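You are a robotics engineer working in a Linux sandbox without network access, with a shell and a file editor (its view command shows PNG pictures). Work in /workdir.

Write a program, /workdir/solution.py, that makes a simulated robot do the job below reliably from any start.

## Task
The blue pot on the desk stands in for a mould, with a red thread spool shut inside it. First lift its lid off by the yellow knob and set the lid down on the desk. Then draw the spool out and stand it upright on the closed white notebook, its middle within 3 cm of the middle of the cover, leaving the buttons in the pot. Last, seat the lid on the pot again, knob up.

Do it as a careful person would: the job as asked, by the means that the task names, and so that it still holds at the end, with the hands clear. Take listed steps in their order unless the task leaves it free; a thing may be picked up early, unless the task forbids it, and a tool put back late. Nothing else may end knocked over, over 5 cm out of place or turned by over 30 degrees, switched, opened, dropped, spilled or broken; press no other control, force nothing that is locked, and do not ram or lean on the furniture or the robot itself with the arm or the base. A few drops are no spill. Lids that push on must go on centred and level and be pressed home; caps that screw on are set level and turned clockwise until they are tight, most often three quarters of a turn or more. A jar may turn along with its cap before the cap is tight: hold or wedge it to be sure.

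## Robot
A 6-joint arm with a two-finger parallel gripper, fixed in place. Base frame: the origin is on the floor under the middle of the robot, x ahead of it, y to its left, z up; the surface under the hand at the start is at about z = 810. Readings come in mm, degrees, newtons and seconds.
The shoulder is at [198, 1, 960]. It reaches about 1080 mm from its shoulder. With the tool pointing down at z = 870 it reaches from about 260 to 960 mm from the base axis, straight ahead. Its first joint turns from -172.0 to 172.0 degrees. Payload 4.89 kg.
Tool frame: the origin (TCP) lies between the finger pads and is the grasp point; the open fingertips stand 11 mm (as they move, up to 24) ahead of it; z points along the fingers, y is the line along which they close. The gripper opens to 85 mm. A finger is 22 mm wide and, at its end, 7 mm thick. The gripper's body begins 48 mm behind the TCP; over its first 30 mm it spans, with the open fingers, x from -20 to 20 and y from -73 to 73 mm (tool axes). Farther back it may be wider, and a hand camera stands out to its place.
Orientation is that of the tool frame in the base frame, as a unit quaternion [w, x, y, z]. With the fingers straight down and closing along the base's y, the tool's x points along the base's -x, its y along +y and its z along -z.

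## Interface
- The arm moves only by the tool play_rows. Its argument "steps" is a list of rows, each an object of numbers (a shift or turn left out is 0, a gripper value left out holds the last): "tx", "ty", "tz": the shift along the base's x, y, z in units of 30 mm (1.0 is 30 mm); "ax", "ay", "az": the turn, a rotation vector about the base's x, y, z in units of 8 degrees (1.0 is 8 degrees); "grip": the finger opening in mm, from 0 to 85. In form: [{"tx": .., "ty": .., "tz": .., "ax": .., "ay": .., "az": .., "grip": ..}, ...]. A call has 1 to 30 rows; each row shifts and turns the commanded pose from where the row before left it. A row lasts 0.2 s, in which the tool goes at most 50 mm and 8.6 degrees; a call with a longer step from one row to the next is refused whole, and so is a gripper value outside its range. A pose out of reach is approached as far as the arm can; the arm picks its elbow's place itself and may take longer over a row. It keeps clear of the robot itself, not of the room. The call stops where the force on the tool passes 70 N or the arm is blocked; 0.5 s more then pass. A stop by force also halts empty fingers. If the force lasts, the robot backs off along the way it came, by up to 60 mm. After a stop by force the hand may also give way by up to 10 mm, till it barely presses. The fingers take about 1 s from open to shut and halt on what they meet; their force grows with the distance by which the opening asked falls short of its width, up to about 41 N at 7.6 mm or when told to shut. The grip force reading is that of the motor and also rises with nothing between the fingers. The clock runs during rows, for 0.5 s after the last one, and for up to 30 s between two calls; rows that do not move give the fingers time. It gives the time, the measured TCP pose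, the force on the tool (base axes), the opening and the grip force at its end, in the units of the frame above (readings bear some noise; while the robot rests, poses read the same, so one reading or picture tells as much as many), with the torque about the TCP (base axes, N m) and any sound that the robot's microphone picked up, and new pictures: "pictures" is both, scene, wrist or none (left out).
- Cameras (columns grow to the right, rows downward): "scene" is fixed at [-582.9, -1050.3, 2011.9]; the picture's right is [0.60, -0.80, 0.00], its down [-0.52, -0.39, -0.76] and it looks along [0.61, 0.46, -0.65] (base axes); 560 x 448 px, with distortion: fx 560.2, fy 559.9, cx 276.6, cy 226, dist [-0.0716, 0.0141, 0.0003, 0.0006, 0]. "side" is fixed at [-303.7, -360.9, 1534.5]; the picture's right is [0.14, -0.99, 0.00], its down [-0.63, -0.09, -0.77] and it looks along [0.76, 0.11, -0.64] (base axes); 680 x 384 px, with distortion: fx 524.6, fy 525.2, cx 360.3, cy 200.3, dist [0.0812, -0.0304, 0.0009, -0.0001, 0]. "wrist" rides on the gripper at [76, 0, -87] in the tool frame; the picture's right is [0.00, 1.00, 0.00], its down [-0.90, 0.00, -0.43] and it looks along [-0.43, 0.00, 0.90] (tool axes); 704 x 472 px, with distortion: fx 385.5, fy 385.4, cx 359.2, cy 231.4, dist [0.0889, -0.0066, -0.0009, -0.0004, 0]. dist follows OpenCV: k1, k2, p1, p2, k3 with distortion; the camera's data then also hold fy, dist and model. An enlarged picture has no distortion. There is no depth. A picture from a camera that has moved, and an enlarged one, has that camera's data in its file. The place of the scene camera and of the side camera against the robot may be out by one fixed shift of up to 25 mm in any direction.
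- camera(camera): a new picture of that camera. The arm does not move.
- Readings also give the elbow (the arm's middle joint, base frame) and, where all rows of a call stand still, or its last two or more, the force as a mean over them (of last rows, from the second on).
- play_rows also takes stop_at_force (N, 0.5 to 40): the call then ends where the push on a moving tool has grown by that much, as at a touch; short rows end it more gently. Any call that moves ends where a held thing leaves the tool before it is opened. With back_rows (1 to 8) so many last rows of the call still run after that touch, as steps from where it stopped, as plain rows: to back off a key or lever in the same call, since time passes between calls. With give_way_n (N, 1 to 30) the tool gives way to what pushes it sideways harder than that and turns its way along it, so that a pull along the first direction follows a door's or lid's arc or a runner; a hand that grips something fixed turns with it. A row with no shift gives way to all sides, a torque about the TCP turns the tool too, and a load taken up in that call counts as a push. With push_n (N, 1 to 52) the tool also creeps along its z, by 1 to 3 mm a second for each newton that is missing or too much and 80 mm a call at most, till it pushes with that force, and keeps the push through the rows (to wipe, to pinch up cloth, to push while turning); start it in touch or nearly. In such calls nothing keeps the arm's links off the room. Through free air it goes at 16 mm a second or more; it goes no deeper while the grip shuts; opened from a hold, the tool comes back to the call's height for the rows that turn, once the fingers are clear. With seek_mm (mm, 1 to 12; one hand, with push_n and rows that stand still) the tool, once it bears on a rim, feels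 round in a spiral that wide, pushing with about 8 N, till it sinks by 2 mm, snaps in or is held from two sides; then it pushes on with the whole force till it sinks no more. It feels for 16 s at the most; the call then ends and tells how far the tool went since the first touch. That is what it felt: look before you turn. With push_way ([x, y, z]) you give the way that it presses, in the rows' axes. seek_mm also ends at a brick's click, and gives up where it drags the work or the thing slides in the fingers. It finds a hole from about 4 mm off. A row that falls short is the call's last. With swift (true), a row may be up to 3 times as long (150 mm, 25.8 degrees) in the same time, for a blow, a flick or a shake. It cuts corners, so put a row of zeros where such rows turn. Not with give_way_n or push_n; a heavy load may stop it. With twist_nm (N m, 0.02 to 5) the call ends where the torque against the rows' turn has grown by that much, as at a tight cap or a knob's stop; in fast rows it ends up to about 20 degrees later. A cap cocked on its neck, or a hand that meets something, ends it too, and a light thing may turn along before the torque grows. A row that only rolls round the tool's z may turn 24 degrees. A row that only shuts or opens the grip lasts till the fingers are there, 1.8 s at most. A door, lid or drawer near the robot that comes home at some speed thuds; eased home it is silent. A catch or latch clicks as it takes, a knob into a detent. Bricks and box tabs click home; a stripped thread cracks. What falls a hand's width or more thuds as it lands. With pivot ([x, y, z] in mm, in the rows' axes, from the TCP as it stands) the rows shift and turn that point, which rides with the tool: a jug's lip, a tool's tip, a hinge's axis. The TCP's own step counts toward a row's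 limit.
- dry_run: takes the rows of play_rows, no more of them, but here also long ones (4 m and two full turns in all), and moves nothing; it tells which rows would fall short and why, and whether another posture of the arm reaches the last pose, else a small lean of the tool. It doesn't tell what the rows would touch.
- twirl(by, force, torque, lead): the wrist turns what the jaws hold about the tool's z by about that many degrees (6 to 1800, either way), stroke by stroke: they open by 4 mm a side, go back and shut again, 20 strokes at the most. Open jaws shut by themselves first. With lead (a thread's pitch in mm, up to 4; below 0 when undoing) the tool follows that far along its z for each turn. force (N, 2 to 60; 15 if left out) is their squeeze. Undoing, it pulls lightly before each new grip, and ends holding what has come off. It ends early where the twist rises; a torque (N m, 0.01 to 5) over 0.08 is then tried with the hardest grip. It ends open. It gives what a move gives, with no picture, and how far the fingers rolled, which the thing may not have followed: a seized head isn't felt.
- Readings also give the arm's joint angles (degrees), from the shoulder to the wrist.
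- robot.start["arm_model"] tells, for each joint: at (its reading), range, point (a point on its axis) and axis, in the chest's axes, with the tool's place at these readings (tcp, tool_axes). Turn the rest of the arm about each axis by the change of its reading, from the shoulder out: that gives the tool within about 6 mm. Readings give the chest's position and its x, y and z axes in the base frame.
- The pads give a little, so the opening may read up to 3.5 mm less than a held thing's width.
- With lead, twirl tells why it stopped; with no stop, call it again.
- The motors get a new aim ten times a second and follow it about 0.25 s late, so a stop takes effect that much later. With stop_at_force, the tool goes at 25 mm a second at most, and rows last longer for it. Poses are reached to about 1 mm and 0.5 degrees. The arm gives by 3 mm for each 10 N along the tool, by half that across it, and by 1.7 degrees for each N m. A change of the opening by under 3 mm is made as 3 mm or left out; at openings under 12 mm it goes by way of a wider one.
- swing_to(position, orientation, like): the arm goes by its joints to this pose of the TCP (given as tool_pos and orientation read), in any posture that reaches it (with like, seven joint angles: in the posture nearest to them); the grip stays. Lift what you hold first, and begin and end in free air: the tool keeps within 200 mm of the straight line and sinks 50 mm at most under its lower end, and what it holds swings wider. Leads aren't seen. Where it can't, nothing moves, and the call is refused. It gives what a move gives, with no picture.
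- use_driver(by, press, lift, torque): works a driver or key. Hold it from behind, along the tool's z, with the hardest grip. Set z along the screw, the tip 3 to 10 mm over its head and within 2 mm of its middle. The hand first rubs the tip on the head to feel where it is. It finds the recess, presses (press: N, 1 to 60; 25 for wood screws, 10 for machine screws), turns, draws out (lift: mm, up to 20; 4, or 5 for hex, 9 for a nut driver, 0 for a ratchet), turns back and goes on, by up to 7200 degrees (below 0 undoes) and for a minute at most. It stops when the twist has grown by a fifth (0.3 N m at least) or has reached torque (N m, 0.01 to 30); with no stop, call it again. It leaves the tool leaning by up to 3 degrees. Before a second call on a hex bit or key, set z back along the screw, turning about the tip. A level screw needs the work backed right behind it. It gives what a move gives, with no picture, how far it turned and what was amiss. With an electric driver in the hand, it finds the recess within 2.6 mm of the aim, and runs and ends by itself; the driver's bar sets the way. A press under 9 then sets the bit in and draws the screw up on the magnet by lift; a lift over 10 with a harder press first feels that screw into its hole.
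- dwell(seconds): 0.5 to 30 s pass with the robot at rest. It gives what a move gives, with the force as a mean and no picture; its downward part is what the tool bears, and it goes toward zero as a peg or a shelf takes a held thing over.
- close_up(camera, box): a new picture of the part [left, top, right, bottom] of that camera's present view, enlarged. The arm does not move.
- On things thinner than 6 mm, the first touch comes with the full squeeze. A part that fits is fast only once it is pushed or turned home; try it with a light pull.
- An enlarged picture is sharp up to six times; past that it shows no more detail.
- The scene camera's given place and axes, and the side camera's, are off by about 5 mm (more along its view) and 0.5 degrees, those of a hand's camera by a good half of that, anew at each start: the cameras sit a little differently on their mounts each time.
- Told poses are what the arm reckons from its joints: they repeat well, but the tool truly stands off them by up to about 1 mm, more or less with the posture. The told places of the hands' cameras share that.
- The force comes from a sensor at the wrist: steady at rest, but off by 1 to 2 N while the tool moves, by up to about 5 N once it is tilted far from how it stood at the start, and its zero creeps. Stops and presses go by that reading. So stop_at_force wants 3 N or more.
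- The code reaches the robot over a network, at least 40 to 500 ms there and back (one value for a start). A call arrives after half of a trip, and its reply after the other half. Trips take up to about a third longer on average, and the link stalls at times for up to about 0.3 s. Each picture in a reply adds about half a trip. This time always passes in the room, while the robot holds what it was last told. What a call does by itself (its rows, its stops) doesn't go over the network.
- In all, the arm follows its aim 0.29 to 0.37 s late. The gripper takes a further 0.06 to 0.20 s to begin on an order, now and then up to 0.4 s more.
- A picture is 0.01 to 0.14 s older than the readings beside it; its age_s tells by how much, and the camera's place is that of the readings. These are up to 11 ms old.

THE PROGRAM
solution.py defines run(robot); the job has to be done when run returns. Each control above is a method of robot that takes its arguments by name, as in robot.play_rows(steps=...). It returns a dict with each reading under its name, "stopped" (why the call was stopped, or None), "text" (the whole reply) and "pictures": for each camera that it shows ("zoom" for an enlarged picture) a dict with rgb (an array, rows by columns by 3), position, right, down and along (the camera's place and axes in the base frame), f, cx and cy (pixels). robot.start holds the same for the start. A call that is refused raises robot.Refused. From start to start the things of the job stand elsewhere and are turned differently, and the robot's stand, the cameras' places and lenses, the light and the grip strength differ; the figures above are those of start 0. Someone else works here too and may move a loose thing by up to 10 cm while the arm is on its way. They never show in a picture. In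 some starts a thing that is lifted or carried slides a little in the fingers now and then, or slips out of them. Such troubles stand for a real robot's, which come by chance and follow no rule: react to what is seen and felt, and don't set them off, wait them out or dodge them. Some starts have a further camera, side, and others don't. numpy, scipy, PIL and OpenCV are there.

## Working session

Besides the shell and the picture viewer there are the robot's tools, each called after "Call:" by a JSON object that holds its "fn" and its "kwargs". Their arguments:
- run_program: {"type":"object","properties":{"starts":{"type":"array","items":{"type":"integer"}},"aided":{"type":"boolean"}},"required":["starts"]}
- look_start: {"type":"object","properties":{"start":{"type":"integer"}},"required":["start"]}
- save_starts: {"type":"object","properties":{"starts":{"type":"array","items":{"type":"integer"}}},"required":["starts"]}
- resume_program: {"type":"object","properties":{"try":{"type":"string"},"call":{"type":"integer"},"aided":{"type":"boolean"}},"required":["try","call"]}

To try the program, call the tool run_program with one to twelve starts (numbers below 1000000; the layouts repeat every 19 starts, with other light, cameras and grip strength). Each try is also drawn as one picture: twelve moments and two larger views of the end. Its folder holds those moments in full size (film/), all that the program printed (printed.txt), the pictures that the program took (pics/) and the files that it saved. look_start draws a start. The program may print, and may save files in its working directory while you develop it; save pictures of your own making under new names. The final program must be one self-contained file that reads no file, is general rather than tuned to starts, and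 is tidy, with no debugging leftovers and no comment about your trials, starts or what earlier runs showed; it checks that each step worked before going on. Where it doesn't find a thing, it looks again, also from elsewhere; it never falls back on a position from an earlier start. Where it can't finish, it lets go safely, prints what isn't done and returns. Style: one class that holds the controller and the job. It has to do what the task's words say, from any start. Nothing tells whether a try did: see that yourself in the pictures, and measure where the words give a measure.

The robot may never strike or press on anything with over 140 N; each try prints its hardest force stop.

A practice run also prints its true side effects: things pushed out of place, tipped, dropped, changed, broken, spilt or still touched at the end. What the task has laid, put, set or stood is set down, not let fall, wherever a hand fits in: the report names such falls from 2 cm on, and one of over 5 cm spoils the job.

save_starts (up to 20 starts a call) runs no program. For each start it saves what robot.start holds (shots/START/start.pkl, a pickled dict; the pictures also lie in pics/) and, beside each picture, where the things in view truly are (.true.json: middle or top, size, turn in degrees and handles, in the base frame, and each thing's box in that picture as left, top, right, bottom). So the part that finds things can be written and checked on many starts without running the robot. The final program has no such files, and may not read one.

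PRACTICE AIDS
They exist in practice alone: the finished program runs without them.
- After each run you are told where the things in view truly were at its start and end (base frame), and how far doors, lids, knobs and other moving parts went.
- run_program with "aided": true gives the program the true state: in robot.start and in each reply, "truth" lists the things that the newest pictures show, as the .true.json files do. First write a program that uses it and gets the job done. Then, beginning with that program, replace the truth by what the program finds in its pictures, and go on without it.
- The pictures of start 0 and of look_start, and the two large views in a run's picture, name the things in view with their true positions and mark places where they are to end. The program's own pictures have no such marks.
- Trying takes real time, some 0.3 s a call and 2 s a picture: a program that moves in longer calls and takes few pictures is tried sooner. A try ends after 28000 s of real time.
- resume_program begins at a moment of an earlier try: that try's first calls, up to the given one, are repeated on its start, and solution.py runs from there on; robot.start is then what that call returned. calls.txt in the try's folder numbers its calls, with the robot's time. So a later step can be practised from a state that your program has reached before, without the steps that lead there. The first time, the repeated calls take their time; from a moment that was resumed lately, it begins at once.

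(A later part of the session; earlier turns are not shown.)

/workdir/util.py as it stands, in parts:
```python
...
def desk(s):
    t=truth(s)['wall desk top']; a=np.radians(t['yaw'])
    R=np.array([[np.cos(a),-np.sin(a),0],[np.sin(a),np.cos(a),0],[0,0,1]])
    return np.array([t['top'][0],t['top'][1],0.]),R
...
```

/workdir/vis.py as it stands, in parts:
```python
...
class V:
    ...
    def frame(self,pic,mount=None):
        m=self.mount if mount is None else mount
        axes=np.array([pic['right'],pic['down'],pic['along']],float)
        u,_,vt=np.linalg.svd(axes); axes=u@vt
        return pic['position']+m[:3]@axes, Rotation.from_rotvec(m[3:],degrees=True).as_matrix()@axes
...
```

View /workdir/v.png

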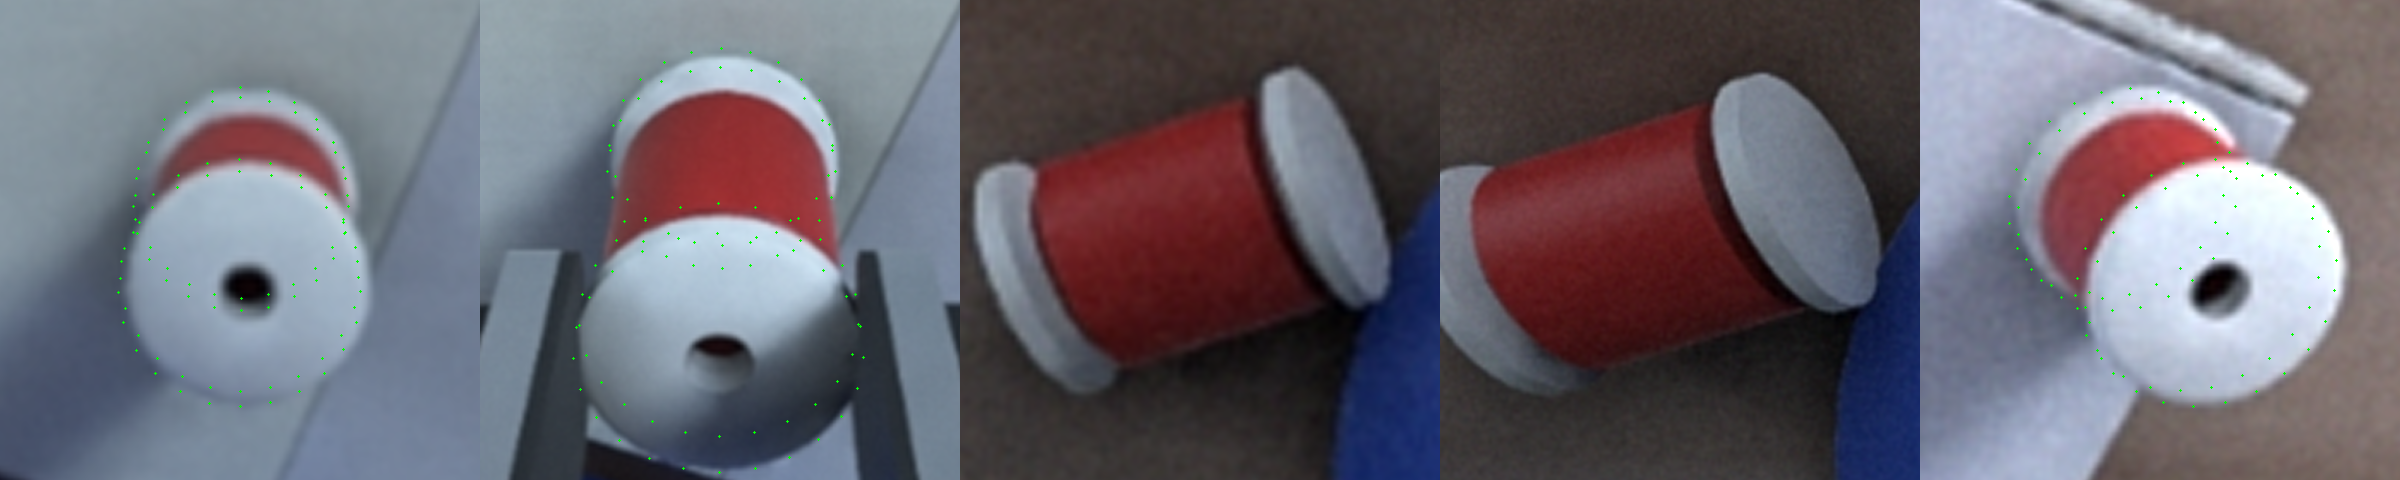

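Create /workdir/job.py:
```python
"""Lift the lid off the pot, stand the spool on the notebook and seat the lid again.

Lengths are in mm, angles in degrees and forces in N.  A pose is [x, y, z, yaw, pitch, roll].
With all three angles zero the fingers point down and the hand's camera looks towards +x;
a positive pitch raises the camera.
"""
import cv2
import numpy as np
from scipy.ndimage import maximum_filter1d
from scipy.optimize import least_squares, minimize
from scipy.spatial.transform import Rotation

DESK = 810.0
CRUISE = DESK + 235            # TCP height: fingers over the things, wrist under the shelf
REACH = (340.0, 850.0)         # comfortable distances of the TCP from the robot
FINGER_TIP = 24.4              # nearly shut fingertips, ahead of the TCP
FINGERS_DOWN = Rotation.from_quat([0, 1, 0, 0])
UP = np.array([0.0, 0.0, 1.0])

POT_RADIUS, POT_RIM = 68.0, DESK + 131
RIM_PERIOD = 360 / 14          # the inside of the rim is a polygon
LID_RADIUS = 69.0
LID_EDGE, LID_FOOT = 32.0, 40.0    # the lid's edge and underside, below the knob's middle
KNOB_RADIUS, KNOB_SEATED = 10.4, DESK + 165
KNOB_GRIP = 14.0               # TCP above the knob's middle
SPOOL_RADIUS, SPOOL_HALF = 14.0, 21.5
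THREAD_RADIUS, THREAD_HALF = 12.0, 17.7
SPOOL_TOP_IN_POT = DESK + 50.5
BOOK_LENGTH, BOOK_WIDTH, COVER = 185.0, 99.0, DESK + 18

CELL = 4.0                     # of the height map
LEVELS = (190, 170, 150, 130, 110, 90, 75, 60, 45, 32, 22, 12, 0)
COLOURS = {"yellow": (48, 0.55, 0.12), "blue": (228, 0.58, 0.03), "red": (0, 0.5, 0.1)}

# What the hand carries, as balls [x, y, z, radius] in the tool frame.
NO_LOAD = np.empty((0, 4))
SPOOL_LOAD = np.array([[0, 0, 25, 15], [0, 0, 46, 15]], float)
LID_LOAD = np.array([[r * np.cos(a), r * np.sin(a), 44, 10]
                     for r in (30, 60) for a in np.radians(range(0, 360, 20))])


class MouldJob:
    """Finds the things with the cameras, moves them, and checks each step."""

    def __init__(self, robot):
        self.robot = robot
        joints = robot.start["joint angles"]
        self.pose = np.array([0, 0, 0, joints[0] - joints[-1], 0, 0], float)
        self.read(robot.start, 1.0)
        self.mount = np.zeros(6)       # how the hand's camera stands off its told place
        self.lid_radius = LID_RADIUS   # as that camera sees it
        self.held = False
        self.pot = self.lid = self.book = self.parking = None
        self.desk_colour = self.facing = self.wall = None
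        self.cells = self.heights = self.bare = None

    # ------------------------------------------------------------------ small geometry

    @staticmethod
    def wrap(angle):
        return (angle + 180) % 360 - 180

    @staticmethod
    def heading(vector):
        return np.degrees(np.arctan2(vector[1], vector[0]))

    @staticmethod
    def towards(angle):
        return np.array([np.cos(np.radians(angle)), np.sin(np.radians(angle))])

    @staticmethod
    def apart(a, b):
        """Horizontal distance."""
        return np.linalg.norm(np.asarray(a)[..., :2] - np.asarray(b)[..., :2], axis=-1)

    @staticmethod
    def at(xy, z, yaw, pitch=0.0):
        return np.array([xy[0], xy[1], z, yaw, pitch, 0.0])

    @staticmethod
    def rotation(pose):
        return Rotation.from_euler("ZYX", pose[3:], degrees=True) * FINGERS_DOWN

    @staticmethod
    def raised(pose, by):
        return pose + [0, 0, by, 0, 0, 0]

    def backed(self, pose, by):
        """The pose, drawn back along the fingers."""
        return pose - np.r_[self.rotation(pose).apply(UP) * by, 0, 0, 0]

    def overhead(self, pose):
        """The pose at the greatest height at which the wrist stays under the shelf."""
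        return self.raised(pose, CRUISE - min(1.5 * abs(pose[4]), 30) - pose[2])

    @staticmethod
    def require(condition, trouble):
        if not condition:
            raise RuntimeError(trouble)

    # ------------------------------------------------------------------ moving

    def read(self, reply, trust):
        """Take in a reply and draw the reckoned pose towards the measured one."""
        self.reply = reply
        turn = Rotation.from_quat(np.roll(reply["orientation"], -1)) * FINGERS_DOWN.inv()
        self.measured = np.r_[reply["tool_pos"], turn.as_euler("ZYX", degrees=True)]
        self.measured[3] = self.pose[3] + self.wrap(self.measured[3] - self.pose[3])
        self.pose = self.pose + trust * (self.measured - self.pose)

    def play(self, goals, stride, trust=0.4, grip=None, look=False, **options):
        """Go through the poses in straight lines.  False if the arm stopped short."""
        track = [self.pose]
        for goal in goals:
            change = np.abs(goal - track[-1])
            count = np.ceil(max(np.linalg.norm(change[:3]) / stride, change[3:].sum() / 8, 1))
            track.extend(np.linspace(track[-1], goal, int(count) + 1)[1:])
        rows = []
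        for a, b in zip(track, track[1:]):
            turn = (self.rotation(b) * self.rotation(a).inv()).as_rotvec(degrees=True)
            values = np.r_[(b - a)[:3] / 30, turn / 8].tolist()
            rows.append(dict(zip(("tx", "ty", "tz", "ax", "ay", "az"), values)))
        if grip is not None:
            rows[0]["grip"] = grip
        for first in range(0, len(rows), 30):
            last = min(first + 30, len(rows))
            pictures = "wrist" if look and last == len(rows) else "none"
            reply = self.robot.play_rows(steps=rows[first:last], pictures=pictures, **options)
            if reply["stopped"] or np.linalg.norm(reply["tool_pos"] - track[last][:3]) > 6:
                self.pose = track[(first + last) // 2]
                self.read(reply, 1.0)
                return False
            self.pose = track[last]
            self.read(reply, trust)
        return True

    def move(self, *goals, stride=30, grip=None, look=False):
        """Move through free air; with look, return the hand camera's picture at the end."""
        arrived = self.play(goals, stride, grip=grip, look=look)
        self.require(arrived, f"a move ended early ({self.reply['stopped']})")
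        return self.reply["pictures"]["wrist"] if look else None

    def travel(self, goal, grip=None, look=False):
        """Take the empty hand up, across and down to the goal."""
        route = [self.overhead(self.pose), self.overhead(goal), goal]
        if self.apart(goal, self.pose) < 8 and np.abs(goal - self.pose)[3:].max() < 8:
            route = [goal]
        return self.move(*route, grip=grip, look=look)

    def carry(self, goal, load):
        """Take a load to the goal, no higher than the things on the way make it need."""
        count = int(self.apart(goal, self.pose) / 25) + 2
        route = np.linspace(self.pose, goal, count)
        route[1:-1, 2] = min(self.pose[2], goal[2])
        for pose in route:
            while pose[2] < self.overhead(pose)[2] and self.crowding(pose, 28, load, 10) > 0:
                pose[2] = min(pose[2] + 6, self.overhead(pose)[2])
        need = maximum_filter1d(route[:, 2], 3)
        route[:, 2] = np.minimum(np.maximum.accumulate(need),
                                 np.maximum.accumulate(need[::-1])[::-1])
        return self.move(*route, goal, look=True)

    def feel(self, goal, force=4, stride=3):
        """Move slowly towards the goal.  True if something was touched on the way."""
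        return not self.play([goal], stride, trust=0.0, stop_at_force=force)

    def press(self, depth):
        """Aim a little below where the hand rests, so that it bears on what it touches."""
        self.play([self.raised(self.pose, -depth)], 1, trust=0.0)

    def jaws(self, opening):
        self.read(self.robot.play_rows(steps=[{"grip": opening}]), 0.0)
        return self.reply["grip_width"]

    def look(self):
        return self.robot.camera(camera="wrist")["pictures"]["wrist"]

    def holding(self):
        slipped = "left the tool" in (self.reply["stopped"] or "")
        self.held = self.held and not slipped and self.reply["grip_width"] > 15
        return self.held

    def touch_down(self, lowest):
        """Lower the load until it rests on something, and return the TCP's height there."""
        touched = self.feel(self.raised(self.pose, lowest - self.pose[2]), force=3.5)
        self.require(self.holding(), "the load slipped out of the fingers")
        self.require(touched, "nothing was felt under the load")
        return self.measured[2]

    def release(self):
        """Open the fingers a little and draw them clear."""
        self.jaws(min(self.reply["grip_width"] + 16, 85))
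        self.held = False
        self.move(self.backed(self.pose, 45), stride=15)

    def let_go(self):
        """After a trouble: set down whatever is held, open and rise."""
        if self.holding():
            self.feel(self.raised(self.pose, DESK + FINGER_TIP - self.pose[2]), stride=5)
        self.held = False
        self.jaws(max(min(self.reply["grip_width"] + 16, 60), 40))
        if self.pose[2] < CRUISE - 60:
            self.play([self.backed(self.pose, 30)], 15)
        self.play([self.overhead(self.pose), self.at(self.pose, CRUISE, self.pose[3])], 30)

    # ------------------------------------------------------------------ camera geometry

    def viewpoint(self, picture, mount=None):
        """A hand picture's true place and axes (rows: right, down, along)."""
        mount = self.mount if mount is None else mount
        axes = np.array([picture["right"], picture["down"], picture["along"]], float)
        turn = Rotation.from_rotvec(mount[3:], degrees=True).as_matrix()
        return picture["position"] + mount[:3] @ axes, turn @ axes

    def rays(self, picture, pixels, mount=None):
        eye, axes = self.viewpoint(picture, mount)
        lens = np.array([[picture["f"], 0, picture["cx"]],
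                         [0, picture.get("fy", picture["f"]), picture["cy"]], [0, 0, 1]], float)
        flat = cv2.undistortPoints(np.array(pixels, float).reshape(-1, 1, 2), lens,
                                   np.array(picture.get("dist", np.zeros(5)), float))[:, 0]
        ways = np.c_[flat, np.ones(len(flat))] @ axes
        return eye, ways / np.linalg.norm(ways, axis=1, keepdims=True)

    def on_plane(self, picture, pixels, z):
        eye, ways = self.rays(picture, pixels)
        return eye + ways * (z - eye[2]) / np.minimum(ways[:, 2:], -1e-3)

    def project(self, picture, points):
        """The pixels of points; far outside the picture for points that can't be seen."""
        eye, axes = self.viewpoint(picture)
        x, y, depth = np.moveaxis((points - eye) @ axes.T, -1, 0)
        x, y = np.clip(np.array([x, y]) / np.maximum(depth, 1e-3), -1.5, 1.5)
        k1, k2, p1, p2, k3 = picture.get("dist", np.zeros(5))
        r2 = x * x + y * y
        radial = 1 + r2 * (k1 + r2 * (k2 + r2 * k3))
        u = x * radial + 2 * p1 * x * y + p2 * (r2 + 2 * x * x)
        v = y * radial + 2 * p2 * x * y + p1 * (r2 + 2 * y * y)
        return np.stack([picture["f"] * u + picture["cx"],
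                         picture.get("fy", picture["f"]) * v + picture["cy"]], axis=-1)

    def from_above(self, picture, image, cells, z):
        """An image of the picture's size, laid out on a grid of cells at height z."""
        pixels = self.project(picture, np.dstack([cells, np.full(cells.shape[:2], z)]))
        return cv2.remap(image.astype(np.float32), pixels.astype(np.float32), None,
                         cv2.INTER_LINEAR)

    @staticmethod
    def grid(middle, half, step):
        span = np.arange(-half, half + step / 2, step)
        return np.dstack(np.meshgrid(middle[0] + span, middle[1] + span))

    # ------------------------------------------------------------------ colours and outlines

    @staticmethod
    def mask(picture, colour):
        hue, saturation, value = COLOURS[colour]
        smooth = cv2.GaussianBlur(picture["rgb"].astype(np.float32) / 255, (0, 0), 0.7)
        h, s, v = cv2.split(cv2.cvtColor(smooth, cv2.COLOR_RGB2HSV))
        return ((np.abs((h - hue + 180) % 360 - 180) < 14) & (s > saturation)
                & (v > value)).astype(np.uint8)

    @staticmethod
    def tones(picture):
        """Redness, yellowness and brightness, all as logarithms."""
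        smooth = np.log(cv2.GaussianBlur(picture["rgb"].astype(np.float32), (0, 0), 1.5) + 4)
        red, green, blue = cv2.split(smooth)
        return red - green, green - blue, (red + green + blue) / 3

    @staticmethod
    def outlines(mask, least):
        """The outlines of a mask's blobs of at least that many pixels, the largest first."""
        found = cv2.findContours(mask, cv2.RETR_EXTERNAL, cv2.CHAIN_APPROX_NONE)[0]
        return [outline[:, 0].astype(np.float32)
                for outline in sorted(found, key=cv2.contourArea, reverse=True)
                if cv2.contourArea(outline) >= least]

    def bare_desk(self, picture):
        """The pixels that show the desk's own top."""
        redness, yellowness, _ = self.tones(picture)
        redness = cv2.GaussianBlur(redness, (0, 0), 1.5) - self.desk_colour[0]
        bare = (redness > -0.045) & (redness < 0.14)
        bare &= np.abs(yellowness - self.desk_colour[1]) < 0.2
        return cv2.morphologyEx(bare.astype(np.uint8), cv2.MORPH_OPEN, np.ones((7, 7), np.uint8))

    def learn_desk_colour(self, pictures):
        """The desk is the redder of the two large classes of greyish pixels."""
        tones = np.hstack([np.reshape(self.tones(p), (3, -1))[:, ::7] for p in pictures])
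        tones = tones[:, np.abs(tones[0]) < 0.3]
        split = tones[0].mean()
        for _ in range(10):
            redder = tones[0] > split
            split = (tones[0, redder].mean() + tones[0, ~redder].mean()) / 2
        self.desk_colour = np.median(tones[:, redder], axis=1)

    # ------------------------------------------------------------------ finding the lid

    def knob_outline(self, picture):
        """The outline of the largest yellow blob that is set in blue, or None."""
        blue = self.mask(picture, "blue")
        ring = self.towards(np.arange(0, 360, 15)).T
        for outline in self.outlines(self.mask(picture, "yellow"), 3):
            middle, radius = cv2.minEnclosingCircle(outline)
            pixels = (middle + ring * (1.3 * radius + 3)).astype(np.float32)
            if cv2.remap(blue, pixels[None], None, cv2.INTER_NEAREST).mean() > 0.25:
                return outline
        return None

    def knob_in(self, picture):
        """The knob's middle, from the cone of rays that graze it, or None."""
        outline = self.knob_outline(picture)
        if outline is None or len(outline) < 30:
            return None
        eye, ways = self.rays(picture, outline)
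        keep = np.ones(len(ways), bool)
        for _ in range(4):
            axis = np.linalg.lstsq(ways[keep], np.ones(keep.sum()), rcond=None)[0]
            half_angle = np.arccos(min(1 / np.linalg.norm(axis), 1))
            axis /= np.linalg.norm(axis)
            off = np.abs(np.arccos(np.clip(ways @ axis, -1, 1)) - half_angle)
            keep = off <= max(2.2 * np.median(off), 1 / picture["f"])
        return eye + axis * KNOB_RADIUS / np.sin(half_angle + 0.5 / picture["f"])

    def rough_knob(self, pictures, z):
        """Where the first of the pictures that shows the knob puts it at height z, or None."""
        for picture in pictures:
            outline = self.knob_outline(picture)
            if outline is not None:
                place = self.on_plane(picture, outline.mean(axis=0), z)[0]
                if np.hypot(*place[:2]) < REACH[1] + 150:
                    return place
        return None

    def lid_in(self, picture):
        """The knob's place and the lid's tilt, from the knob's ray and the lid's edge."""
        knob = self.knob_in(picture)
        edges = self.outlines(self.mask(picture, "blue"), 500)
        if knob is None or not edges:
            return None
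        pixel = tuple(self.project(picture, knob).tolist())
        edge = max(edges, key=lambda outline: cv2.pointPolygonTest(outline, pixel, True))
        eye, ways = self.rays(picture, edge[::3])

        def gaps(guess):
            normal = np.r_[guess[1:], 1.0] / np.linalg.norm(np.r_[guess[1:], 1.0])
            middle = (knob - eye) * guess[0] - LID_EDGE * normal
            points = ways * (middle @ normal / (ways @ normal))[:, None]
            return np.linalg.norm(points - middle, axis=1) - self.lid_radius

        best = min(([scale, x, y] for scale in np.arange(0.85, 1.25, 0.02)
                    for x in (0, -0.12, 0.12) for y in (0, -0.12, 0.12)),
                   key=lambda guess: np.minimum(np.abs(gaps(guess)), 4).sum())
        for slack in (3, 1, 0.5):
            best = least_squares(gaps, best, loss="arctan", f_scale=slack).x
        if np.mean(np.abs(gaps(best)) < 1.5) < 0.25:
            return None
        return eye + (knob - eye) * best[0], np.degrees(np.arctan(np.hypot(*best[1:])))

    def circle_in(self, picture, z, radius):
        """The middle of the best blue circle of that radius at height z, or None."""
        random = np.random.default_rng(0)
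        best, best_count = None, 0
        for outline in self.outlines(self.mask(picture, "blue"), 2000):
            points = self.on_plane(picture, outline, z)[:, :2]
            a, b = points[random.integers(len(points), size=(2, 400))]
            half = np.linalg.norm(b - a, axis=1, keepdims=True) / 2 + 1e-6
            inward = (b - a)[:, ::-1] * [1, -1] / (2 * half)
            middles = (a + b) / 2 + inward * np.sqrt(np.maximum(radius ** 2 - half ** 2, 0))
            votes = np.abs(self.apart(points[None], middles[:, None]) - radius) < 2
            middle, size = middles[votes.sum(axis=1).argmax()], radius
            for slack in (3, 2, 1, 1):
                on = points[np.abs(self.apart(points, middle) - size) < slack]
                fit = np.linalg.lstsq(np.c_[2 * on, np.ones(len(on))], (on ** 2).sum(axis=1),
                                      rcond=None)[0]
                middle, size = fit[:2], np.sqrt(max(fit[2] + fit[:2] @ fit[:2], 0))
            sectors = len(np.unique(self.heading((on - middle).T) // 10))
            if sectors >= 16 and abs(size - radius) < 4 and sectors > best_count:
                best, best_count = middle, sectors
        return best

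    def calibrate(self, pictures):
        """Fit the camera's mount so that all views of the seated knob meet.  False if not."""
        knobs = [self.knob_in(picture) for picture in pictures]
        if any(knob is None for knob in knobs):
            return False
        pixels = [self.project(picture, knob) for picture, knob in zip(pictures, knobs)]

        def misses(guess):
            knob = np.r_[guess[6:], KNOB_SEATED]
            rays = [self.rays(p, pixel, guess[:6]) for p, pixel in zip(pictures, pixels)]
            return np.r_[np.ravel([np.cross(way[0], knob - eye) for eye, way in rays]),
                         guess[:3] / 30, guess[3:6] / 3]

        fit = least_squares(misses, np.r_[np.zeros(6), knobs[-1][:2]])
        if np.linalg.norm(fit.fun) > 1.5:
            return False
        self.mount, self.pot = fit.x[:6], fit.x[6:]
        self.lid = np.r_[self.pot, KNOB_SEATED]
        seen = self.lid_in(pictures[-1])
        if seen is not None:
            eye = self.viewpoint(pictures[-1])[0]
            self.lid_radius *= (eye[2] - KNOB_SEATED) / (eye[2] - seen[0][2])
        return seen is not None

    # ------------------------------------------------------------------ the desk and its things

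    def map_desk(self, pictures):
        """Bound the height of everything on the desk: space is free on a ray to bare desk."""
        self.cells = self.grid(self.pot, 720, CELL)
        self.heights = np.full(self.cells.shape[:2], float(LEVELS[0]))
        masks = [self.bare_desk(picture) for picture in pictures]
        for level in LEVELS:
            for picture, mask in zip(pictures, masks):
                self.heights[self.from_above(picture, mask, self.cells, DESK + level) > 0.5] = level
        parts = cv2.connectedComponents((self.heights == 0).astype(np.uint8))[1]
        self.bare = parts == np.bincount(parts[parts > 0]).argmax()
        hull = cv2.convexHull(self.cells[self.bare].astype(np.float32))[:, 0]
        if self.wall is None:
            bearing = self.pose[3] + self.wrap(self.heading(self.pot) - self.pose[3])
            angles = bearing + np.arange(-50, 50, 0.5)
            self.facing = angles[((hull - self.pot) @ self.towards(angles)).max(axis=0).argmin()]
        depths = hull @ self.towards(self.facing)
        self.wall = self.wall or depths.max()
        self.heights[self.cells @ self.towards(self.facing) < depths.min() + 15] = 0
        self.heights += DESK

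    def from_wall(self, xy):
        return self.wall - np.asarray(xy)[..., :2] @ self.towards(self.facing)

    def in_reach(self, xy):
        distance = self.apart(xy, [0, 0])
        return (distance > REACH[0]) & (distance < REACH[1])

    def view(self, xy, yaw, back=0.0):
        """A picture from cruising height, with the hand that far short of the place."""
        place = xy[:2] - back * self.towards(yaw)
        place = place - max(115 - self.from_wall(place), 0) * self.towards(self.facing)
        place = place * np.clip(np.hypot(*place), *REACH) / np.hypot(*place)
        return self.travel(self.at(place, CRUISE, yaw), grip=85, look=True)

    def survey(self, pictures=()):
        """Look over the desk from its front and from over the pot, and map it."""
        pictures = list(pictures) or [self.view(self.pot, self.facing + turn) for turn in (-75, 75)]
        front = self.pot - (290 - self.from_wall(self.pot)) * self.towards(self.facing)
        for offset in (0, -230, -460, 230, 460):
            place = front + offset * self.towards(self.facing + 90)
            ahead = self.apart(self.cells, place + 110 * self.towards(self.facing)) < 90
            if offset == 0 or self.bare[ahead].mean() > 0.3:
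                pictures.append(self.view(place, self.facing))
                self.map_desk(pictures)
        return pictures

    def notebook_in(self, pictures, near, half):
        """The middle and long axis of the smooth pale rectangle of the cover's size, or None."""
        cells = self.grid(near, half + 110, 2)
        votes, weight = 0, 1e-3
        for picture in pictures:
            redness, _, brightness = self.tones(picture)
            slope = np.hypot(*np.gradient(brightness))
            cool = redness < self.desk_colour[0] - 0.1
            hidden = self.mask(picture, "blue") | self.mask(picture, "red")
            shown = (hidden == 0) & ~(cool & (brightness < self.desk_colour[2] - 0.2))
            pale = cool & (brightness > self.desk_colour[2] + 0.15) & (slope < 0.05)
            votes += self.from_above(picture, np.where(pale, 1, -1) * shown, cells, COVER)
            weight += self.from_above(picture, shown, cells, COVER)
        votes = votes / np.maximum(weight, 1) * (self.from_wall(cells) > 0)
        offsets, best = self.grid([0, 0], 116, 2), (0.5, None)
        for angle in range(0, 180, 3):
            outside = np.maximum(np.abs(offsets @ self.towards(angle)) - BOOK_LENGTH / 2,
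                                 np.abs(offsets @ self.towards(angle + 90)) - BOOK_WIDTH / 2)
            inner, border = outside < -2, (outside > 0) & (outside < 10)
            kernel = 0.65 * inner / inner.sum() - 0.35 * border / border.sum()
            scores = cv2.filter2D(votes.astype(np.float32), -1, kernel,
                                  borderType=cv2.BORDER_CONSTANT)
            if scores.max() > best[0]:
                best = scores.max(), np.r_[cells.reshape(-1, 2)[scores.argmax()], angle]
        return best[1]

    def on_notebook(self, xy):
        offset = np.asarray(xy)[..., :2] - self.book[:2]
        return ((np.abs(offset @ self.towards(self.book[2])) < BOOK_LENGTH / 2)
                & (np.abs(offset @ self.towards(self.book[2] + 90)) < BOOK_WIDTH / 2))

    def note_things(self, lid=True):
        """Put the known shapes into the map, and list the cells that something stands on."""
        heights = self.heights.copy()
        heights[self.on_notebook(self.cells)] = COVER
        from_pot = self.apart(self.cells, self.pot)
        heights[from_pot < POT_RADIUS + 25] = np.minimum(heights[from_pot < POT_RADIUS + 25], POT_RIM)
        heights[from_pot < POT_RADIUS] = POT_RIM
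        if lid:
            from_lid = self.apart(self.cells, self.lid)
            heights[from_lid < LID_RADIUS] = self.lid[2] - 12
            heights[from_lid < KNOB_RADIUS + CELL] = self.lid[2] + 12
        taken = (heights > DESK) & (self.from_wall(self.cells) > 0)
        self.things = np.c_[self.cells[taken], heights[taken]]

    def crowding(self, pose, opening, load=NO_LOAD, margin=5.0, support=DESK):
        """How far the hand, wrist and load come within the margin of things and the wall."""
        pad = opening / 2
        side = np.array([[7, pad + 3.5, 20, 4], [-7, pad + 3.5, 20, 4], [0, pad + 4, 5, 8],
                         [0, pad + 8, -12, 12], [0, pad + 10, -35, 19], [0, 33 + pad / 2, -62, 20]])
        balls = np.vstack([side, side * [1, -1, 1, 1], load,
                           [[0, 0, -65, 24], [0, 0, -105, 42], [0, 0, -150, 44], [0, 0, -195, 50],
                            [0, 0, -245, 62], [76, 0, -92, 22], [55, 0, -115, 18]]])
        turn = self.rotation(pose)
        centres = pose[:3] + turn.apply(balls[:, :3])
        right = np.r_[self.towards(self.heading(pose) - 90), 0]
        inward = np.cross(turn.apply(UP), right)
        wrist = pose[:3] - 242 * turn.apply(UP) + 100 * inward / np.linalg.norm(inward)
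        centres = np.vstack([centres, wrist, wrist + 127 * right])
        radii = np.r_[balls[:, 3], 55, 60]
        gaps = self.from_wall(centres)
        for index, (centre, radius) in enumerate(zip(centres, radii)):
            near = self.things[(np.abs(self.things[:, 0] - centre[0]) < radius + margin)
                               & (np.abs(self.things[:, 1] - centre[1]) < radius + margin)]
            near = near[near[:, 2] > support + 5]
            distances = np.hypot(self.apart(near, centre), np.maximum(centre[2] - near[:, 2], 0))
            gaps[index] = distances.min(initial=gaps[index])
        return np.maximum(margin + radii - gaps, 0).sum()

    def roomiest_yaw(self, xy, z, opening, support=DESK):
        """The yaw that leaves the upright hand most room there."""
        return self.facing + min(range(-90, 91, 15), key=lambda turn: abs(turn) / 15 + self.crowding(
            self.at(xy, z, self.facing + turn), opening, margin=15, support=support))

    def room(self):
        """For each cell, how far the bare desk reaches round it."""
        bare = self.bare & ~self.on_notebook(self.cells)
        return cv2.distanceTransform(bare.astype(np.uint8), cv2.DIST_L2, 5) * CELL

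    def choose_parking(self):
        """A bare patch for the lid: roomy, off the wall, and not far from the pot."""
        room = self.room()
        fit = (room > LID_RADIUS + 5) & (self.from_wall(self.cells) > 100) & self.in_reach(self.cells)
        self.require(fit.any(), "no free patch of desk was found for the lid")
        score = 4 * np.minimum(room, LID_RADIUS + 35) - self.apart(self.cells, self.pot)
        self.parking = self.cells[fit][score[fit].argmax()]

    # ------------------------------------------------------------------ finding the spool

    def spool_top_in(self, picture):
        """The middle of the pale disc on the pot's dark floor, or None."""
        cells = self.grid(self.pot, 48, 0.25)
        pale = np.sqrt(picture["rgb"][..., :2].mean(axis=2) + 4)
        pale = self.from_above(picture, pale, cells, SPOOL_TOP_IN_POT)
        offset = self.apart(self.grid([0, 0], 17, 0.25), [0, 0]) - SPOOL_RADIUS
        inner, outer = (offset > -3.5) & (offset < 0), (offset > 0) & (offset < 3)
        scores = cv2.filter2D(pale, -1, inner / inner.sum() - outer / outer.sum())
        scores[self.apart(cells, self.pot) > 30] = 0
        return cells.reshape(-1, 2)[scores.argmax()] if scores.max() > 1.6 else None

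    def threads_in(self, picture):
        """The places over the desk of red blobs that are no larger than the thread."""
        places = []
        for outline in self.outlines(self.mask(picture, "red"), 25):
            flat = self.on_plane(picture, outline, DESK + 22)
            middle = flat.mean(axis=0)
            if (8 < self.apart(flat, middle).max() < 40 and self.from_wall(middle) > 0
                    and self.apart(self.cells[self.bare], middle).min() < 100):
                places.append(middle)
        return places

    def spool_shapes(self, picture, middle, axis):
        """The outlines in the picture of the spool's far flange, thread and near flange."""
        if axis @ (self.viewpoint(picture)[0] - middle) < 0:
            axis = -axis
        across = np.linalg.svd(axis[None])[2][1:]
        ring = self.towards(np.arange(0, 360, 18)).T @ across
        rings = ((-SPOOL_HALF, SPOOL_RADIUS), (-THREAD_HALF, SPOOL_RADIUS),
                 (-THREAD_HALF, THREAD_RADIUS), (THREAD_HALF, THREAD_RADIUS),
                 (THREAD_HALF, SPOOL_RADIUS), (SPOOL_HALF, SPOOL_RADIUS))
        points = np.array([middle + along * axis + radius * ring for along, radius in rings])
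        return self.project(picture, points).reshape(3, -1, 2)

    def thread_misfit(self, pictures, near):
        """A function that tells how badly a pose of the spool explains the red pixels."""
        patches = []
        for picture in pictures:
            corner = self.project(picture, near)
            size = int(110 * picture["f"] / np.linalg.norm(near - picture["position"]))
            corner = np.round(corner - size / 2)
            cut = np.float32([[1, 0, -corner[0]], [0, 1, -corner[1]]])
            red, shown = (cv2.warpAffine(image.astype(np.float32), cut, (size, size)) for image in
                          (self.mask(picture, "red"), 1 - self.mask(picture, "blue")))
            patches.append((picture, corner, red, shown))

        def misfit(middle, axis):
            wrong = total = 0.0
            for picture, corner, red, shown in patches:
                drawn = np.zeros(np.multiply(red.shape, 3), np.uint8)
                for shape, value in zip(self.spool_shapes(picture, middle, axis)[1:], (255, 0)):
                    hull = cv2.convexHull((((shape - corner) * 3 + 1) * 16).astype(np.int32))
                    cv2.fillConvexPoly(drawn, hull, value, shift=4)
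                drawn = cv2.resize(drawn, red.shape, interpolation=cv2.INTER_AREA) / 255 * shown
                wrong += np.abs(drawn - red).sum()
                total += (drawn + red).sum()
            return wrong / (total + 1)

        return misfit

    def hole_contrast(self, pictures, middle, axis):
        """How much the middle of the end that the axis points to stands out; None if unseen."""
        face = middle + SPOOL_HALF * axis
        facing = [(picture["position"] - face) @ axis / np.linalg.norm(picture["position"] - face)
                  for picture in pictures]
        if max(facing) < 0.3:
            return None
        picture = pictures[int(np.argmax(facing))]
        offsets = self.grid([0, 0], 7, 0.5)
        pixels = self.project(picture, face + offsets @ np.linalg.svd(axis[None])[2][1:])
        grey = cv2.GaussianBlur(picture["rgb"].astype(np.float32).mean(axis=2), (0, 0), 0.7)
        values = cv2.remap(grey, pixels.astype(np.float32), None, cv2.INTER_LINEAR)
        return np.ptp(values[self.apart(offsets, [0, 0]) < 5.5]) / np.median(values)

    def locate_spool(self, near):
        """The spool's middle and its axis (towards the end with the hole), from three sides."""
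        pictures, places = [], []
        for turn in (0, -65, 65, -110, 110):
            picture = self.view(near, self.facing + turn, back=70)
            seen = [place for place in self.threads_in(picture) if self.apart(place, near) < 130]
            if seen:
                near = seen[0]
                pictures.append(picture)
                places.append(near)
            if len(pictures) == 3:
                break
        self.require(len(pictures) >= 2, "the spool was not seen from two sides")
        near = np.mean(places, axis=0)
        misfit = self.thread_misfit(pictures, near)

        def axis_of(guess):
            azimuth, elevation = guess[3:] * 4
            return np.r_[self.towards(azimuth) * self.towards(elevation)[0], self.towards(elevation)[1]]

        def refine(guess, steps):
            simplex = guess + np.vstack([np.zeros(5), 4 * np.eye(5)])
            return minimize(lambda x: misfit(x[:3], axis_of(x)), guess, method="Nelder-Mead",
                            options={"initial_simplex": simplex, "maxfev": steps})

        ahead = near + np.r_[10 * self.towards(self.facing), 0]
        guesses = [np.r_[near, azimuth / 4, 0] for azimuth in range(0, 180, 30)]
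        guesses += [np.r_[ahead[:2], z + SPOOL_HALF, azimuth / 4, 88 / 4]
                    for z in (DESK, COVER) for azimuth in (0, 90)]
        fit = min((refine(guess, 120) for guess in guesses), key=lambda fit: fit.fun)
        fit = refine(refine(fit.x, 300).x, 300)
        self.require(fit.fun < 0.3, "the views of the spool did not agree")
        middle, axis = fit.x[:3], axis_of(fit.x)
        ends = [self.hole_contrast(pictures, middle, way) for way in (axis, -axis)]
        ends = [0.25 if contrast is None else contrast for contrast in ends]
        return middle, axis if ends[0] >= ends[1] else -axis, pictures

    # ------------------------------------------------------------------ handling the lid

    def find_lid(self):
        """Bring the open fingers to rest over the knob, once it lies still; return the tilt."""
        for _ in range(3):
            seen = self.lid_in(self.view(self.lid, self.facing))
            if seen is not None:
                break
            rough = self.rough_knob([self.look()], self.lid[2])
            if rough is None:
                rough = self.rough_knob(self.survey(), DESK + LID_FOOT)
            self.require(rough is not None, "the lid's knob was not found")
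            self.lid = rough
        for _ in range(6):
            self.require(seen is not None, "the lid was lost from view")
            self.lid = seen[0]
            self.note_things(lid=False)
            yaw = self.roomiest_yaw(self.lid, self.lid[2] + KNOB_GRIP, 45, self.lid[2] - LID_EDGE)
            hover = self.at(self.lid, self.lid[2] + KNOB_GRIP + 36, yaw)
            seen = self.lid_in(self.travel(hover, grip=45, look=True))
            if seen is not None and self.apart(seen[0], self.lid) < 5:
                again = self.lid_in(self.look())
                if again is not None and self.apart(again[0], seen[0]) < 1:
                    self.lid = again[0]
                    return again[1]
            seen = self.lid_in(self.view(self.lid, self.facing))
        raise RuntimeError("the lid did not come to rest")

    def take_lid(self):
        """Grip the knob and lift the lid a little."""
        grasp = self.at(self.lid, self.lid[2] + KNOB_GRIP, self.pose[3])
        self.move(self.raised(grasp, 30))
        if self.feel(grasp, stride=5):
            self.require(self.measured[2] < grasp[2] + 7, "the fingers met something over the knob")
            self.move(self.raised(self.pose, 2.5))
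        pixel = self.project(picture := self.look(), self.lid)
        knob = self.knob_in(picture)
        self.require(knob is not None and self.apart(self.project(picture, knob), pixel) < 10,
                     "the knob is not between the fingers")
        self.require(19 < self.jaws(0) < 26, "the fingers did not close on the knob")
        self.held = True
        self.move(self.raised(self.pose, 16), stride=8)

    def park_lid(self):
        """Set the held lid down on the free patch of desk."""
        rest = DESK + LID_FOOT + KNOB_GRIP
        self.note_things(lid=False)
        self.lid = np.r_[(self.pose[:2] + self.parking) / 2, DESK + LID_FOOT]
        self.carry(self.at(self.parking, rest + 16, self.roomiest_yaw(self.parking, rest, 45)),
                   LID_LOAD)
        self.lid[:2] = self.parking
        self.touch_down(rest - 8)
        self.release()

    # ------------------------------------------------------------------ handling the spool

    def find_open_pot(self):
        """Measure the pot's rim from straight above, once the pot stands still."""
        for _ in range(6):
            middle = self.circle_in(self.view(self.pot, self.facing), POT_RIM, POT_RADIUS)
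            if middle is None:
                found = (self.circle_in(picture, POT_RIM, POT_RADIUS) for picture in self.survey())
                middle = next((middle for middle in found if middle is not None), None)
                self.require(middle is not None, "the open pot was not found")
            moved, self.pot = self.apart(middle, self.pot), middle
            if moved < 3:
                return
        raise RuntimeError("the pot did not come to rest")

    def deepest_yaw(self, hover):
        """Feel at which yaw the hand's knuckles sink furthest into the polygonal rim."""
        turns, heights = np.array([0, 1, -1]) * RIM_PERIOD / 3, []
        for turn in turns:
            probe = hover + [0, 0, 0, turn, 0, 0]
            self.move(probe, stride=8)
            self.feel(self.raised(probe, SPOOL_TOP_IN_POT + 12 - probe[2]), force=3, stride=1)
            heights.append(self.measured[2])
            hover = self.raised(hover, heights[0] + 6 - hover[2])
            self.move(self.raised(self.pose, hover[2] - self.pose[2]), stride=8)
        tried = np.arange(-RIM_PERIOD / 2, RIM_PERIOD / 2, 0.25)
        phase = (turns - tried[:, None]) / RIM_PERIOD % 1
        floors = heights - 13.2 * phase * (1 - phase)
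        best = floors.std(axis=1).argmin()
        return hover[3] + tried[best], floors[best].mean()

    def draw_spool(self):
        """Pinch the spool's top as deep as the pot's rim lets the hand in.  False if it's gone."""
        self.find_open_pot()
        self.note_things()
        yaw = self.roomiest_yaw(self.pot, POT_RIM + 10, 34, POT_RIM)
        picture = self.travel(self.at(self.pot, POT_RIM + 39, yaw), grip=34, look=True)
        middle = self.circle_in(picture, POT_RIM, POT_RADIUS)
        self.require(middle is not None and self.apart(middle, self.pot) < 4, "the pot has moved")
        self.pot = middle
        top = self.spool_top_in(picture)
        if top is None:
            return False
        offset = self.apart(top, self.pot)
        place = self.pot + (top - self.pot) * max(1 - 4 / max(offset, 1), 0)
        if offset > 2.5:
            yaw = self.facing + self.wrap(2 * (self.heading(top - self.pot) - self.facing)) / 2
        hover = self.at(place, SPOOL_TOP_IN_POT + FINGER_TIP + 6, yaw)
        self.move(self.raised(hover, self.pose[2] - hover[2]))
        self.require(not self.feel(hover, force=6, stride=5), "the hand did not fit into the pot")
        yaw, floor = self.deepest_yaw(hover)
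        self.move(self.at(place, self.pose[2], yaw))
        self.move(self.at(place, floor + 2, yaw), stride=2)
        self.press(3)
        self.require(self.jaws(26) > 26.9, "the fingers did not close on the spool")
        self.held = True
        self.move(self.raised(self.pose, 12), self.at(place, POT_RIM + 68, yaw), stride=25)
        return True

    def spool_grasp(self, middle, yaw, pitch=0.0):
        """The pose that holds a spool with the fingertips just short of what it lies on."""
        across, along = np.abs(self.towards(pitch))[::-1]
        depth = (SPOOL_RADIUS - 2.5 - 11 * across) / along
        return self.backed(self.at(middle, middle[2], yaw, pitch), FINGER_TIP - depth)

    def grasp_cost(self, pose, opening, support):
        """The crowding at a grasp and on the way in; infinite beyond the wrist's turn."""
        if abs(pose[3] - self.heading_of_arm(pose)) > 140:
            return np.inf
        return sum(self.crowding(self.backed(pose, by), opening, margin=3, support=support)
                   for by in (0, 45))

    def heading_of_arm(self, pose):
        return self.facing + self.wrap(self.heading(pose) - self.facing)

    def take_spool(self, grasp, opening, middle, axis):
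        """Grip the spool where it stands or lies, and lift it a little."""
        picture = self.travel(self.backed(grasp, 45), grip=opening, look=True)
        self.require(self.thread_misfit([picture], middle)(middle, axis) < 0.45,
                     "the spool is no longer where it was")
        if self.feel(grasp, force=5, stride=5):
            self.require(np.linalg.norm((self.measured - grasp)[:3]) < 6,
                         "the fingers met something beside the spool")
            self.move(self.backed(self.pose, 2))
        self.require(opening - 20 < self.jaws(0) < opening - 5,
                     "the fingers did not close on the spool")
        self.held = True
        self.move(self.backed(self.pose, 20), stride=10)

    def swing(self, middle, heading, angle, support):
        """The roomier of the two ways to tip a spool up by that angle: cost, grasp and end."""
        plans = []
        for turn, sign in ((0, 1), (180, -1)):
            yaw = self.facing + self.wrap(heading + turn - self.facing)
            grasp = self.spool_grasp(middle, yaw, sign * angle / 2)
            end = self.spool_grasp(np.r_[middle[:2], support + SPOOL_HALF], yaw, -sign * angle / 2)
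            plans.append((sum(self.grasp_cost(pose, 40, support) for pose in (grasp, end)),
                          grasp, end))
        return min(plans, key=lambda plan: plan[0])

    def choose_bench(self, near):
        """A bare place, and the headings there, at which a lying spool can be tipped up."""
        fit = (self.room() > 45) & self.in_reach(self.cells) & (self.from_wall(self.cells) > 130)
        fit &= self.apart(self.cells, self.lid) > LID_RADIUS + 45
        places = self.cells[::8, ::8][fit[::8, ::8]]
        self.require(len(places), "no free patch of desk was found for the spool")
        options = []
        for place in sorted(places, key=lambda place: self.apart(place, near)):
            middle = np.r_[place, DESK + SPOOL_RADIUS]
            costs = {heading: self.swing(middle, heading, 90, DESK)[0]
                     for heading in (self.facing - 90, self.facing + 90)}
            options.append((max(costs.values()), middle))
            if options[-1][0] == 0:
                break
        return min(options, key=lambda option: option[0])[1]

    def right_spool(self, middle, axis, tried):
        """One move towards standing a fallen spool: tip it up, or lay it where there's room."""
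        elevation = np.degrees(np.arcsin(axis[2]))
        extent = SPOOL_HALF * abs(axis[2]) + SPOOL_RADIUS * np.hypot(*axis[:2])
        support = max(middle[2] - extent, DESK)
        headings = range(0, 180, 30) if elevation < -60 else [self.heading(axis)]
        cost, grasp, end = min((self.swing(middle, heading, min(90 - elevation, 90), support)
                                for heading in headings), key=lambda plan: plan[0])
        if cost < 3 and not -60 < elevation < -6 and "swing" not in tried:
            tried.add("swing")
            self.take_spool(grasp, 40, middle, axis)
            self.move(self.raised(grasp, 24), self.raised(end, 20))
            self.touch_down(end[2] - 16)
        else:
            options = [(self.grasp_cost(grasp, opening, support) + abs(pitch) / 10, (turn, pitch),
                        grasp, opening)
                       for turn, opening in ((0, 40), (180, 40), (90, 55), (270, 55))
                       for pitch in (0, -15, 15, -30, 30)
                       for yaw in [self.facing + self.wrap(self.heading(axis) + turn - self.facing)]
                       for grasp in [self.spool_grasp(middle, yaw, pitch)]
                       if (turn, pitch) not in tried and (opening == 40 or elevation > -60)]
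            _, (turn, pitch), grasp, opening = min(options, key=lambda option: option[0])
            tried.add((turn, pitch))
            bench = self.choose_bench(middle)
            if elevation < -60:
                bench[2] = DESK + SPOOL_HALF
            yaws = [self.facing + self.wrap(side + turn) for side in (-90, 90)]
            yaw = min((yaw for yaw in yaws if abs(yaw - self.facing) < 100),
                      key=lambda yaw: abs(yaw - grasp[3]))
            end = self.spool_grasp(bench, yaw, pitch)
            self.take_spool(grasp, opening, middle, axis)
            self.carry(self.raised(end, 20), SPOOL_LOAD * [1, 1, 0.4, 1.5])
            self.touch_down(end[2] - 10)
        self.release()
        tried.clear()
        return self.pose[:2] + 45 * self.rotation(self.pose).apply(UP)[:2]

    def fetch_spool(self):
        """Find the spool on the desk, stand it up if it has fallen, and take it from above."""
        pictures = self.survey()
        book = self.notebook_in(pictures, self.book, 150)
        self.book = self.book if book is None else book
        places = [place for picture in pictures for place in self.threads_in(picture)]
        self.require(places, "the spool was not found")
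        near = min(places, key=lambda place: self.apart(places, place).sum())
        for _ in range(6):
            middle, axis, views = self.locate_spool(near)
            self.map_desk(pictures + views)
            self.heights[self.apart(self.cells, middle) < SPOOL_RADIUS + 4] = DESK
            self.note_things()
            if axis[2] > 0.95:
                support = middle[2] - SPOOL_HALF
                yaw = self.roomiest_yaw(middle, middle[2] + 13, 40, support)
                self.take_spool(self.spool_grasp(middle, yaw), 40, middle, axis)
                return
            near = self.right_spool(middle, axis, self.tried)
        raise RuntimeError("the spool could not be stood up")

    def put_on_notebook(self, overlap):
        """Stand the held spool, of which the fingers cover that much, on the cover's middle."""
        rest = COVER + 2 * SPOOL_HALF - overlap + FINGER_TIP
        load = SPOOL_LOAD - [0, 0, overlap - 7, 0]
        for _ in range(3):
            self.note_things()
            yaw = self.roomiest_yaw(self.book, rest, 45, COVER)
            picture = self.carry(self.at(self.book, rest + 16, yaw), load)
            book = self.notebook_in([picture], self.book, 110)
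            if book is None or self.apart(book, self.book) < 8:
                break
            self.book = book
        self.touch_down(rest - 28)
        self.release()

    # ------------------------------------------------------------------ the steps

    def find_things(self):
        """Find the pot, calibrate the hand's camera on its knob, and map the desk."""
        start = self.robot.start["pictures"]
        names = [name for name in ("wrist", "side", "scene") if name in start]
        self.move(self.at(self.pose, CRUISE, self.pose[3]), grip=85)
        self.mount = np.zeros(6)
        knob = self.rough_knob((self.robot.camera(camera=name)["pictures"][name]
                                for name in names[::-1]), KNOB_SEATED)
        yaw = self.pose[3] + self.wrap(self.heading(self.pose) - self.pose[3])
        if knob is None:
            knob = self.rough_knob((self.move(self.at(self.pose, CRUISE, yaw + turn), look=True)
                                    for turn in (0, -60, -120, 60, 120)), KNOB_SEATED)
        self.require(knob is not None, "the pot was not found")
        yaw += self.wrap(self.heading(knob) - yaw)
        first = self.move(self.at(knob[:2] - 110 * self.towards(yaw), CRUISE, yaw), look=True)
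        knob = self.rough_knob([first], KNOB_SEATED)
        self.require(knob is not None, "the knob was not seen from close by")
        knob = self.rough_knob([self.move(self.at(knob, CRUISE, yaw), look=True)], KNOB_SEATED)
        self.require(knob is not None, "the knob was not seen from above")
        views = [self.move(self.at(knob, z, yaw + turn), look=True)
                 for z, turn in ((CRUISE, -75), (CRUISE, 75), (CRUISE, 0), (CRUISE - 30, 0))]
        self.require(self.calibrate(views), "the views of the knob did not agree")
        views = [first] + views[:3]
        self.learn_desk_colour(views)
        self.wall = None
        self.map_desk(views)
        self.book = self.notebook_in(self.survey(views), self.pot, 600)
        self.require(self.book is not None, "the notebook was not found")
        self.choose_parking()

    def open_pot(self):
        """Lift the lid by its knob and set it down on the desk."""
        self.find_lid()
        self.take_lid()
        self.park_lid()
        seen = self.lid_in(self.look())
        self.require(seen is not None, "the lid was not seen on the desk")
        self.lid, tilt = seen
        if tilt > 4 or self.lid[2] > DESK + LID_FOOT + 6:
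            self.bare &= self.apart(self.cells, self.parking) > 40
            self.choose_parking()
            raise RuntimeError("the lid does not lie flat on the desk")

    def stand_spool(self):
        """Take the spool, out of the pot or from wherever it is, and stand it on the notebook."""
        book = self.notebook_in([self.view(self.book, self.facing)], self.book, 110)
        self.book = self.book if book is None else book
        if self.draw_spool():
            self.put_on_notebook(7)
        else:
            self.fetch_spool()
            self.put_on_notebook(33)
        self.check_spool()

    def check_spool(self):
        middle, axis, pictures = self.locate_spool(self.book)
        book = self.notebook_in(pictures, self.book, 110)
        self.require(book is not None, "the notebook was not seen under the spool")
        self.book = book
        self.require(axis[2] > 0.95, "the spool does not stand upright")
        self.require(self.apart(middle, book) < 20, "the spool is off the middle of the cover")

    def close_pot(self):
        """Seat the lid on the pot."""
        if self.lid[2] > POT_RIM:
            self.open_pot()
        self.find_open_pot()
        if self.find_lid() > 4:
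            self.open_pot()
            self.find_lid()
        self.take_lid()
        self.note_things(lid=False)
        rest = KNOB_SEATED + KNOB_GRIP
        self.lid = np.r_[(self.pose[:2] + self.pot) / 2, DESK + LID_FOOT]
        picture = self.carry(self.at(self.pot, rest + 16, self.facing), LID_LOAD)
        self.lid = np.r_[self.pot, KNOB_SEATED]
        edge = self.circle_in(picture, self.pose[2] - KNOB_GRIP - LID_EDGE, self.lid_radius)
        if edge is None or self.apart(edge, self.pot) > 7 or not self.pot_is_below(picture):
            self.park_lid()
            raise RuntimeError("the lid and the pot are not in line")
        self.move(self.at(self.measured[:2] + self.pot - edge, rest + 10, self.facing))
        if self.touch_down(rest - 8) < rest + 5:
            self.press(2.5)
        self.release()
        seen = self.lid_in(self.look())
        self.require(seen is not None, "the lid was not seen on the pot")
        self.lid, tilt = seen
        self.require(tilt < 2.5 and abs(self.lid[2] - KNOB_SEATED) < 2.2
                     and self.apart(self.lid, self.pot) < 3, "the lid is not seated")

    def pot_is_below(self, picture):
        """With the lid held over the pot's place, no blue may show beside the lid."""
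        cells = self.grid(self.pot, 170, 2)
        blue = self.from_above(picture, self.mask(picture, "blue"), cells,
                               self.pose[2] - KNOB_GRIP - LID_EDGE)
        return blue[self.apart(cells, self.pot) > LID_RADIUS + 9].sum() < 60

    def attempt(self, step, tries):
        """Do a step, starting it afresh after each trouble.  False if it never worked."""
        for _ in range(tries):
            try:
                step()
                return True
            except Exception as trouble:
                print(f"{step.__name__.replace('_', ' ')}: {trouble}")
                self.let_go()
        return False

    def run(self):
        self.tried = set()
        steps = [(self.find_things, 4, "finding the things"),
                 (self.open_pot, 6, "setting the lid on the desk"),
                 (self.stand_spool, 8, "standing the spool on the notebook"),
                 (self.close_pot, 7, "seating the lid")]
        for index, (step, tries, _) in enumerate(steps):
            if not self.attempt(step, tries):
                print("Not done:", ", ".join(name for _, _, name in steps[index:]))
                return
        if not self.attempt(self.check_spool, 2):
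            if not all(self.attempt(step, 4) for step in
                       (self.open_pot, self.stand_spool, self.close_pot)):
                print("Not done: the spool was disturbed and could not be put right")
                return
        self.move(self.overhead(self.pose))
        print("Done: the spool stands on the notebook and the lid is seated.")


def run(robot):
    MouldJob(robot).run()
```

```text
New file created successfully at /workdir/job.py
```

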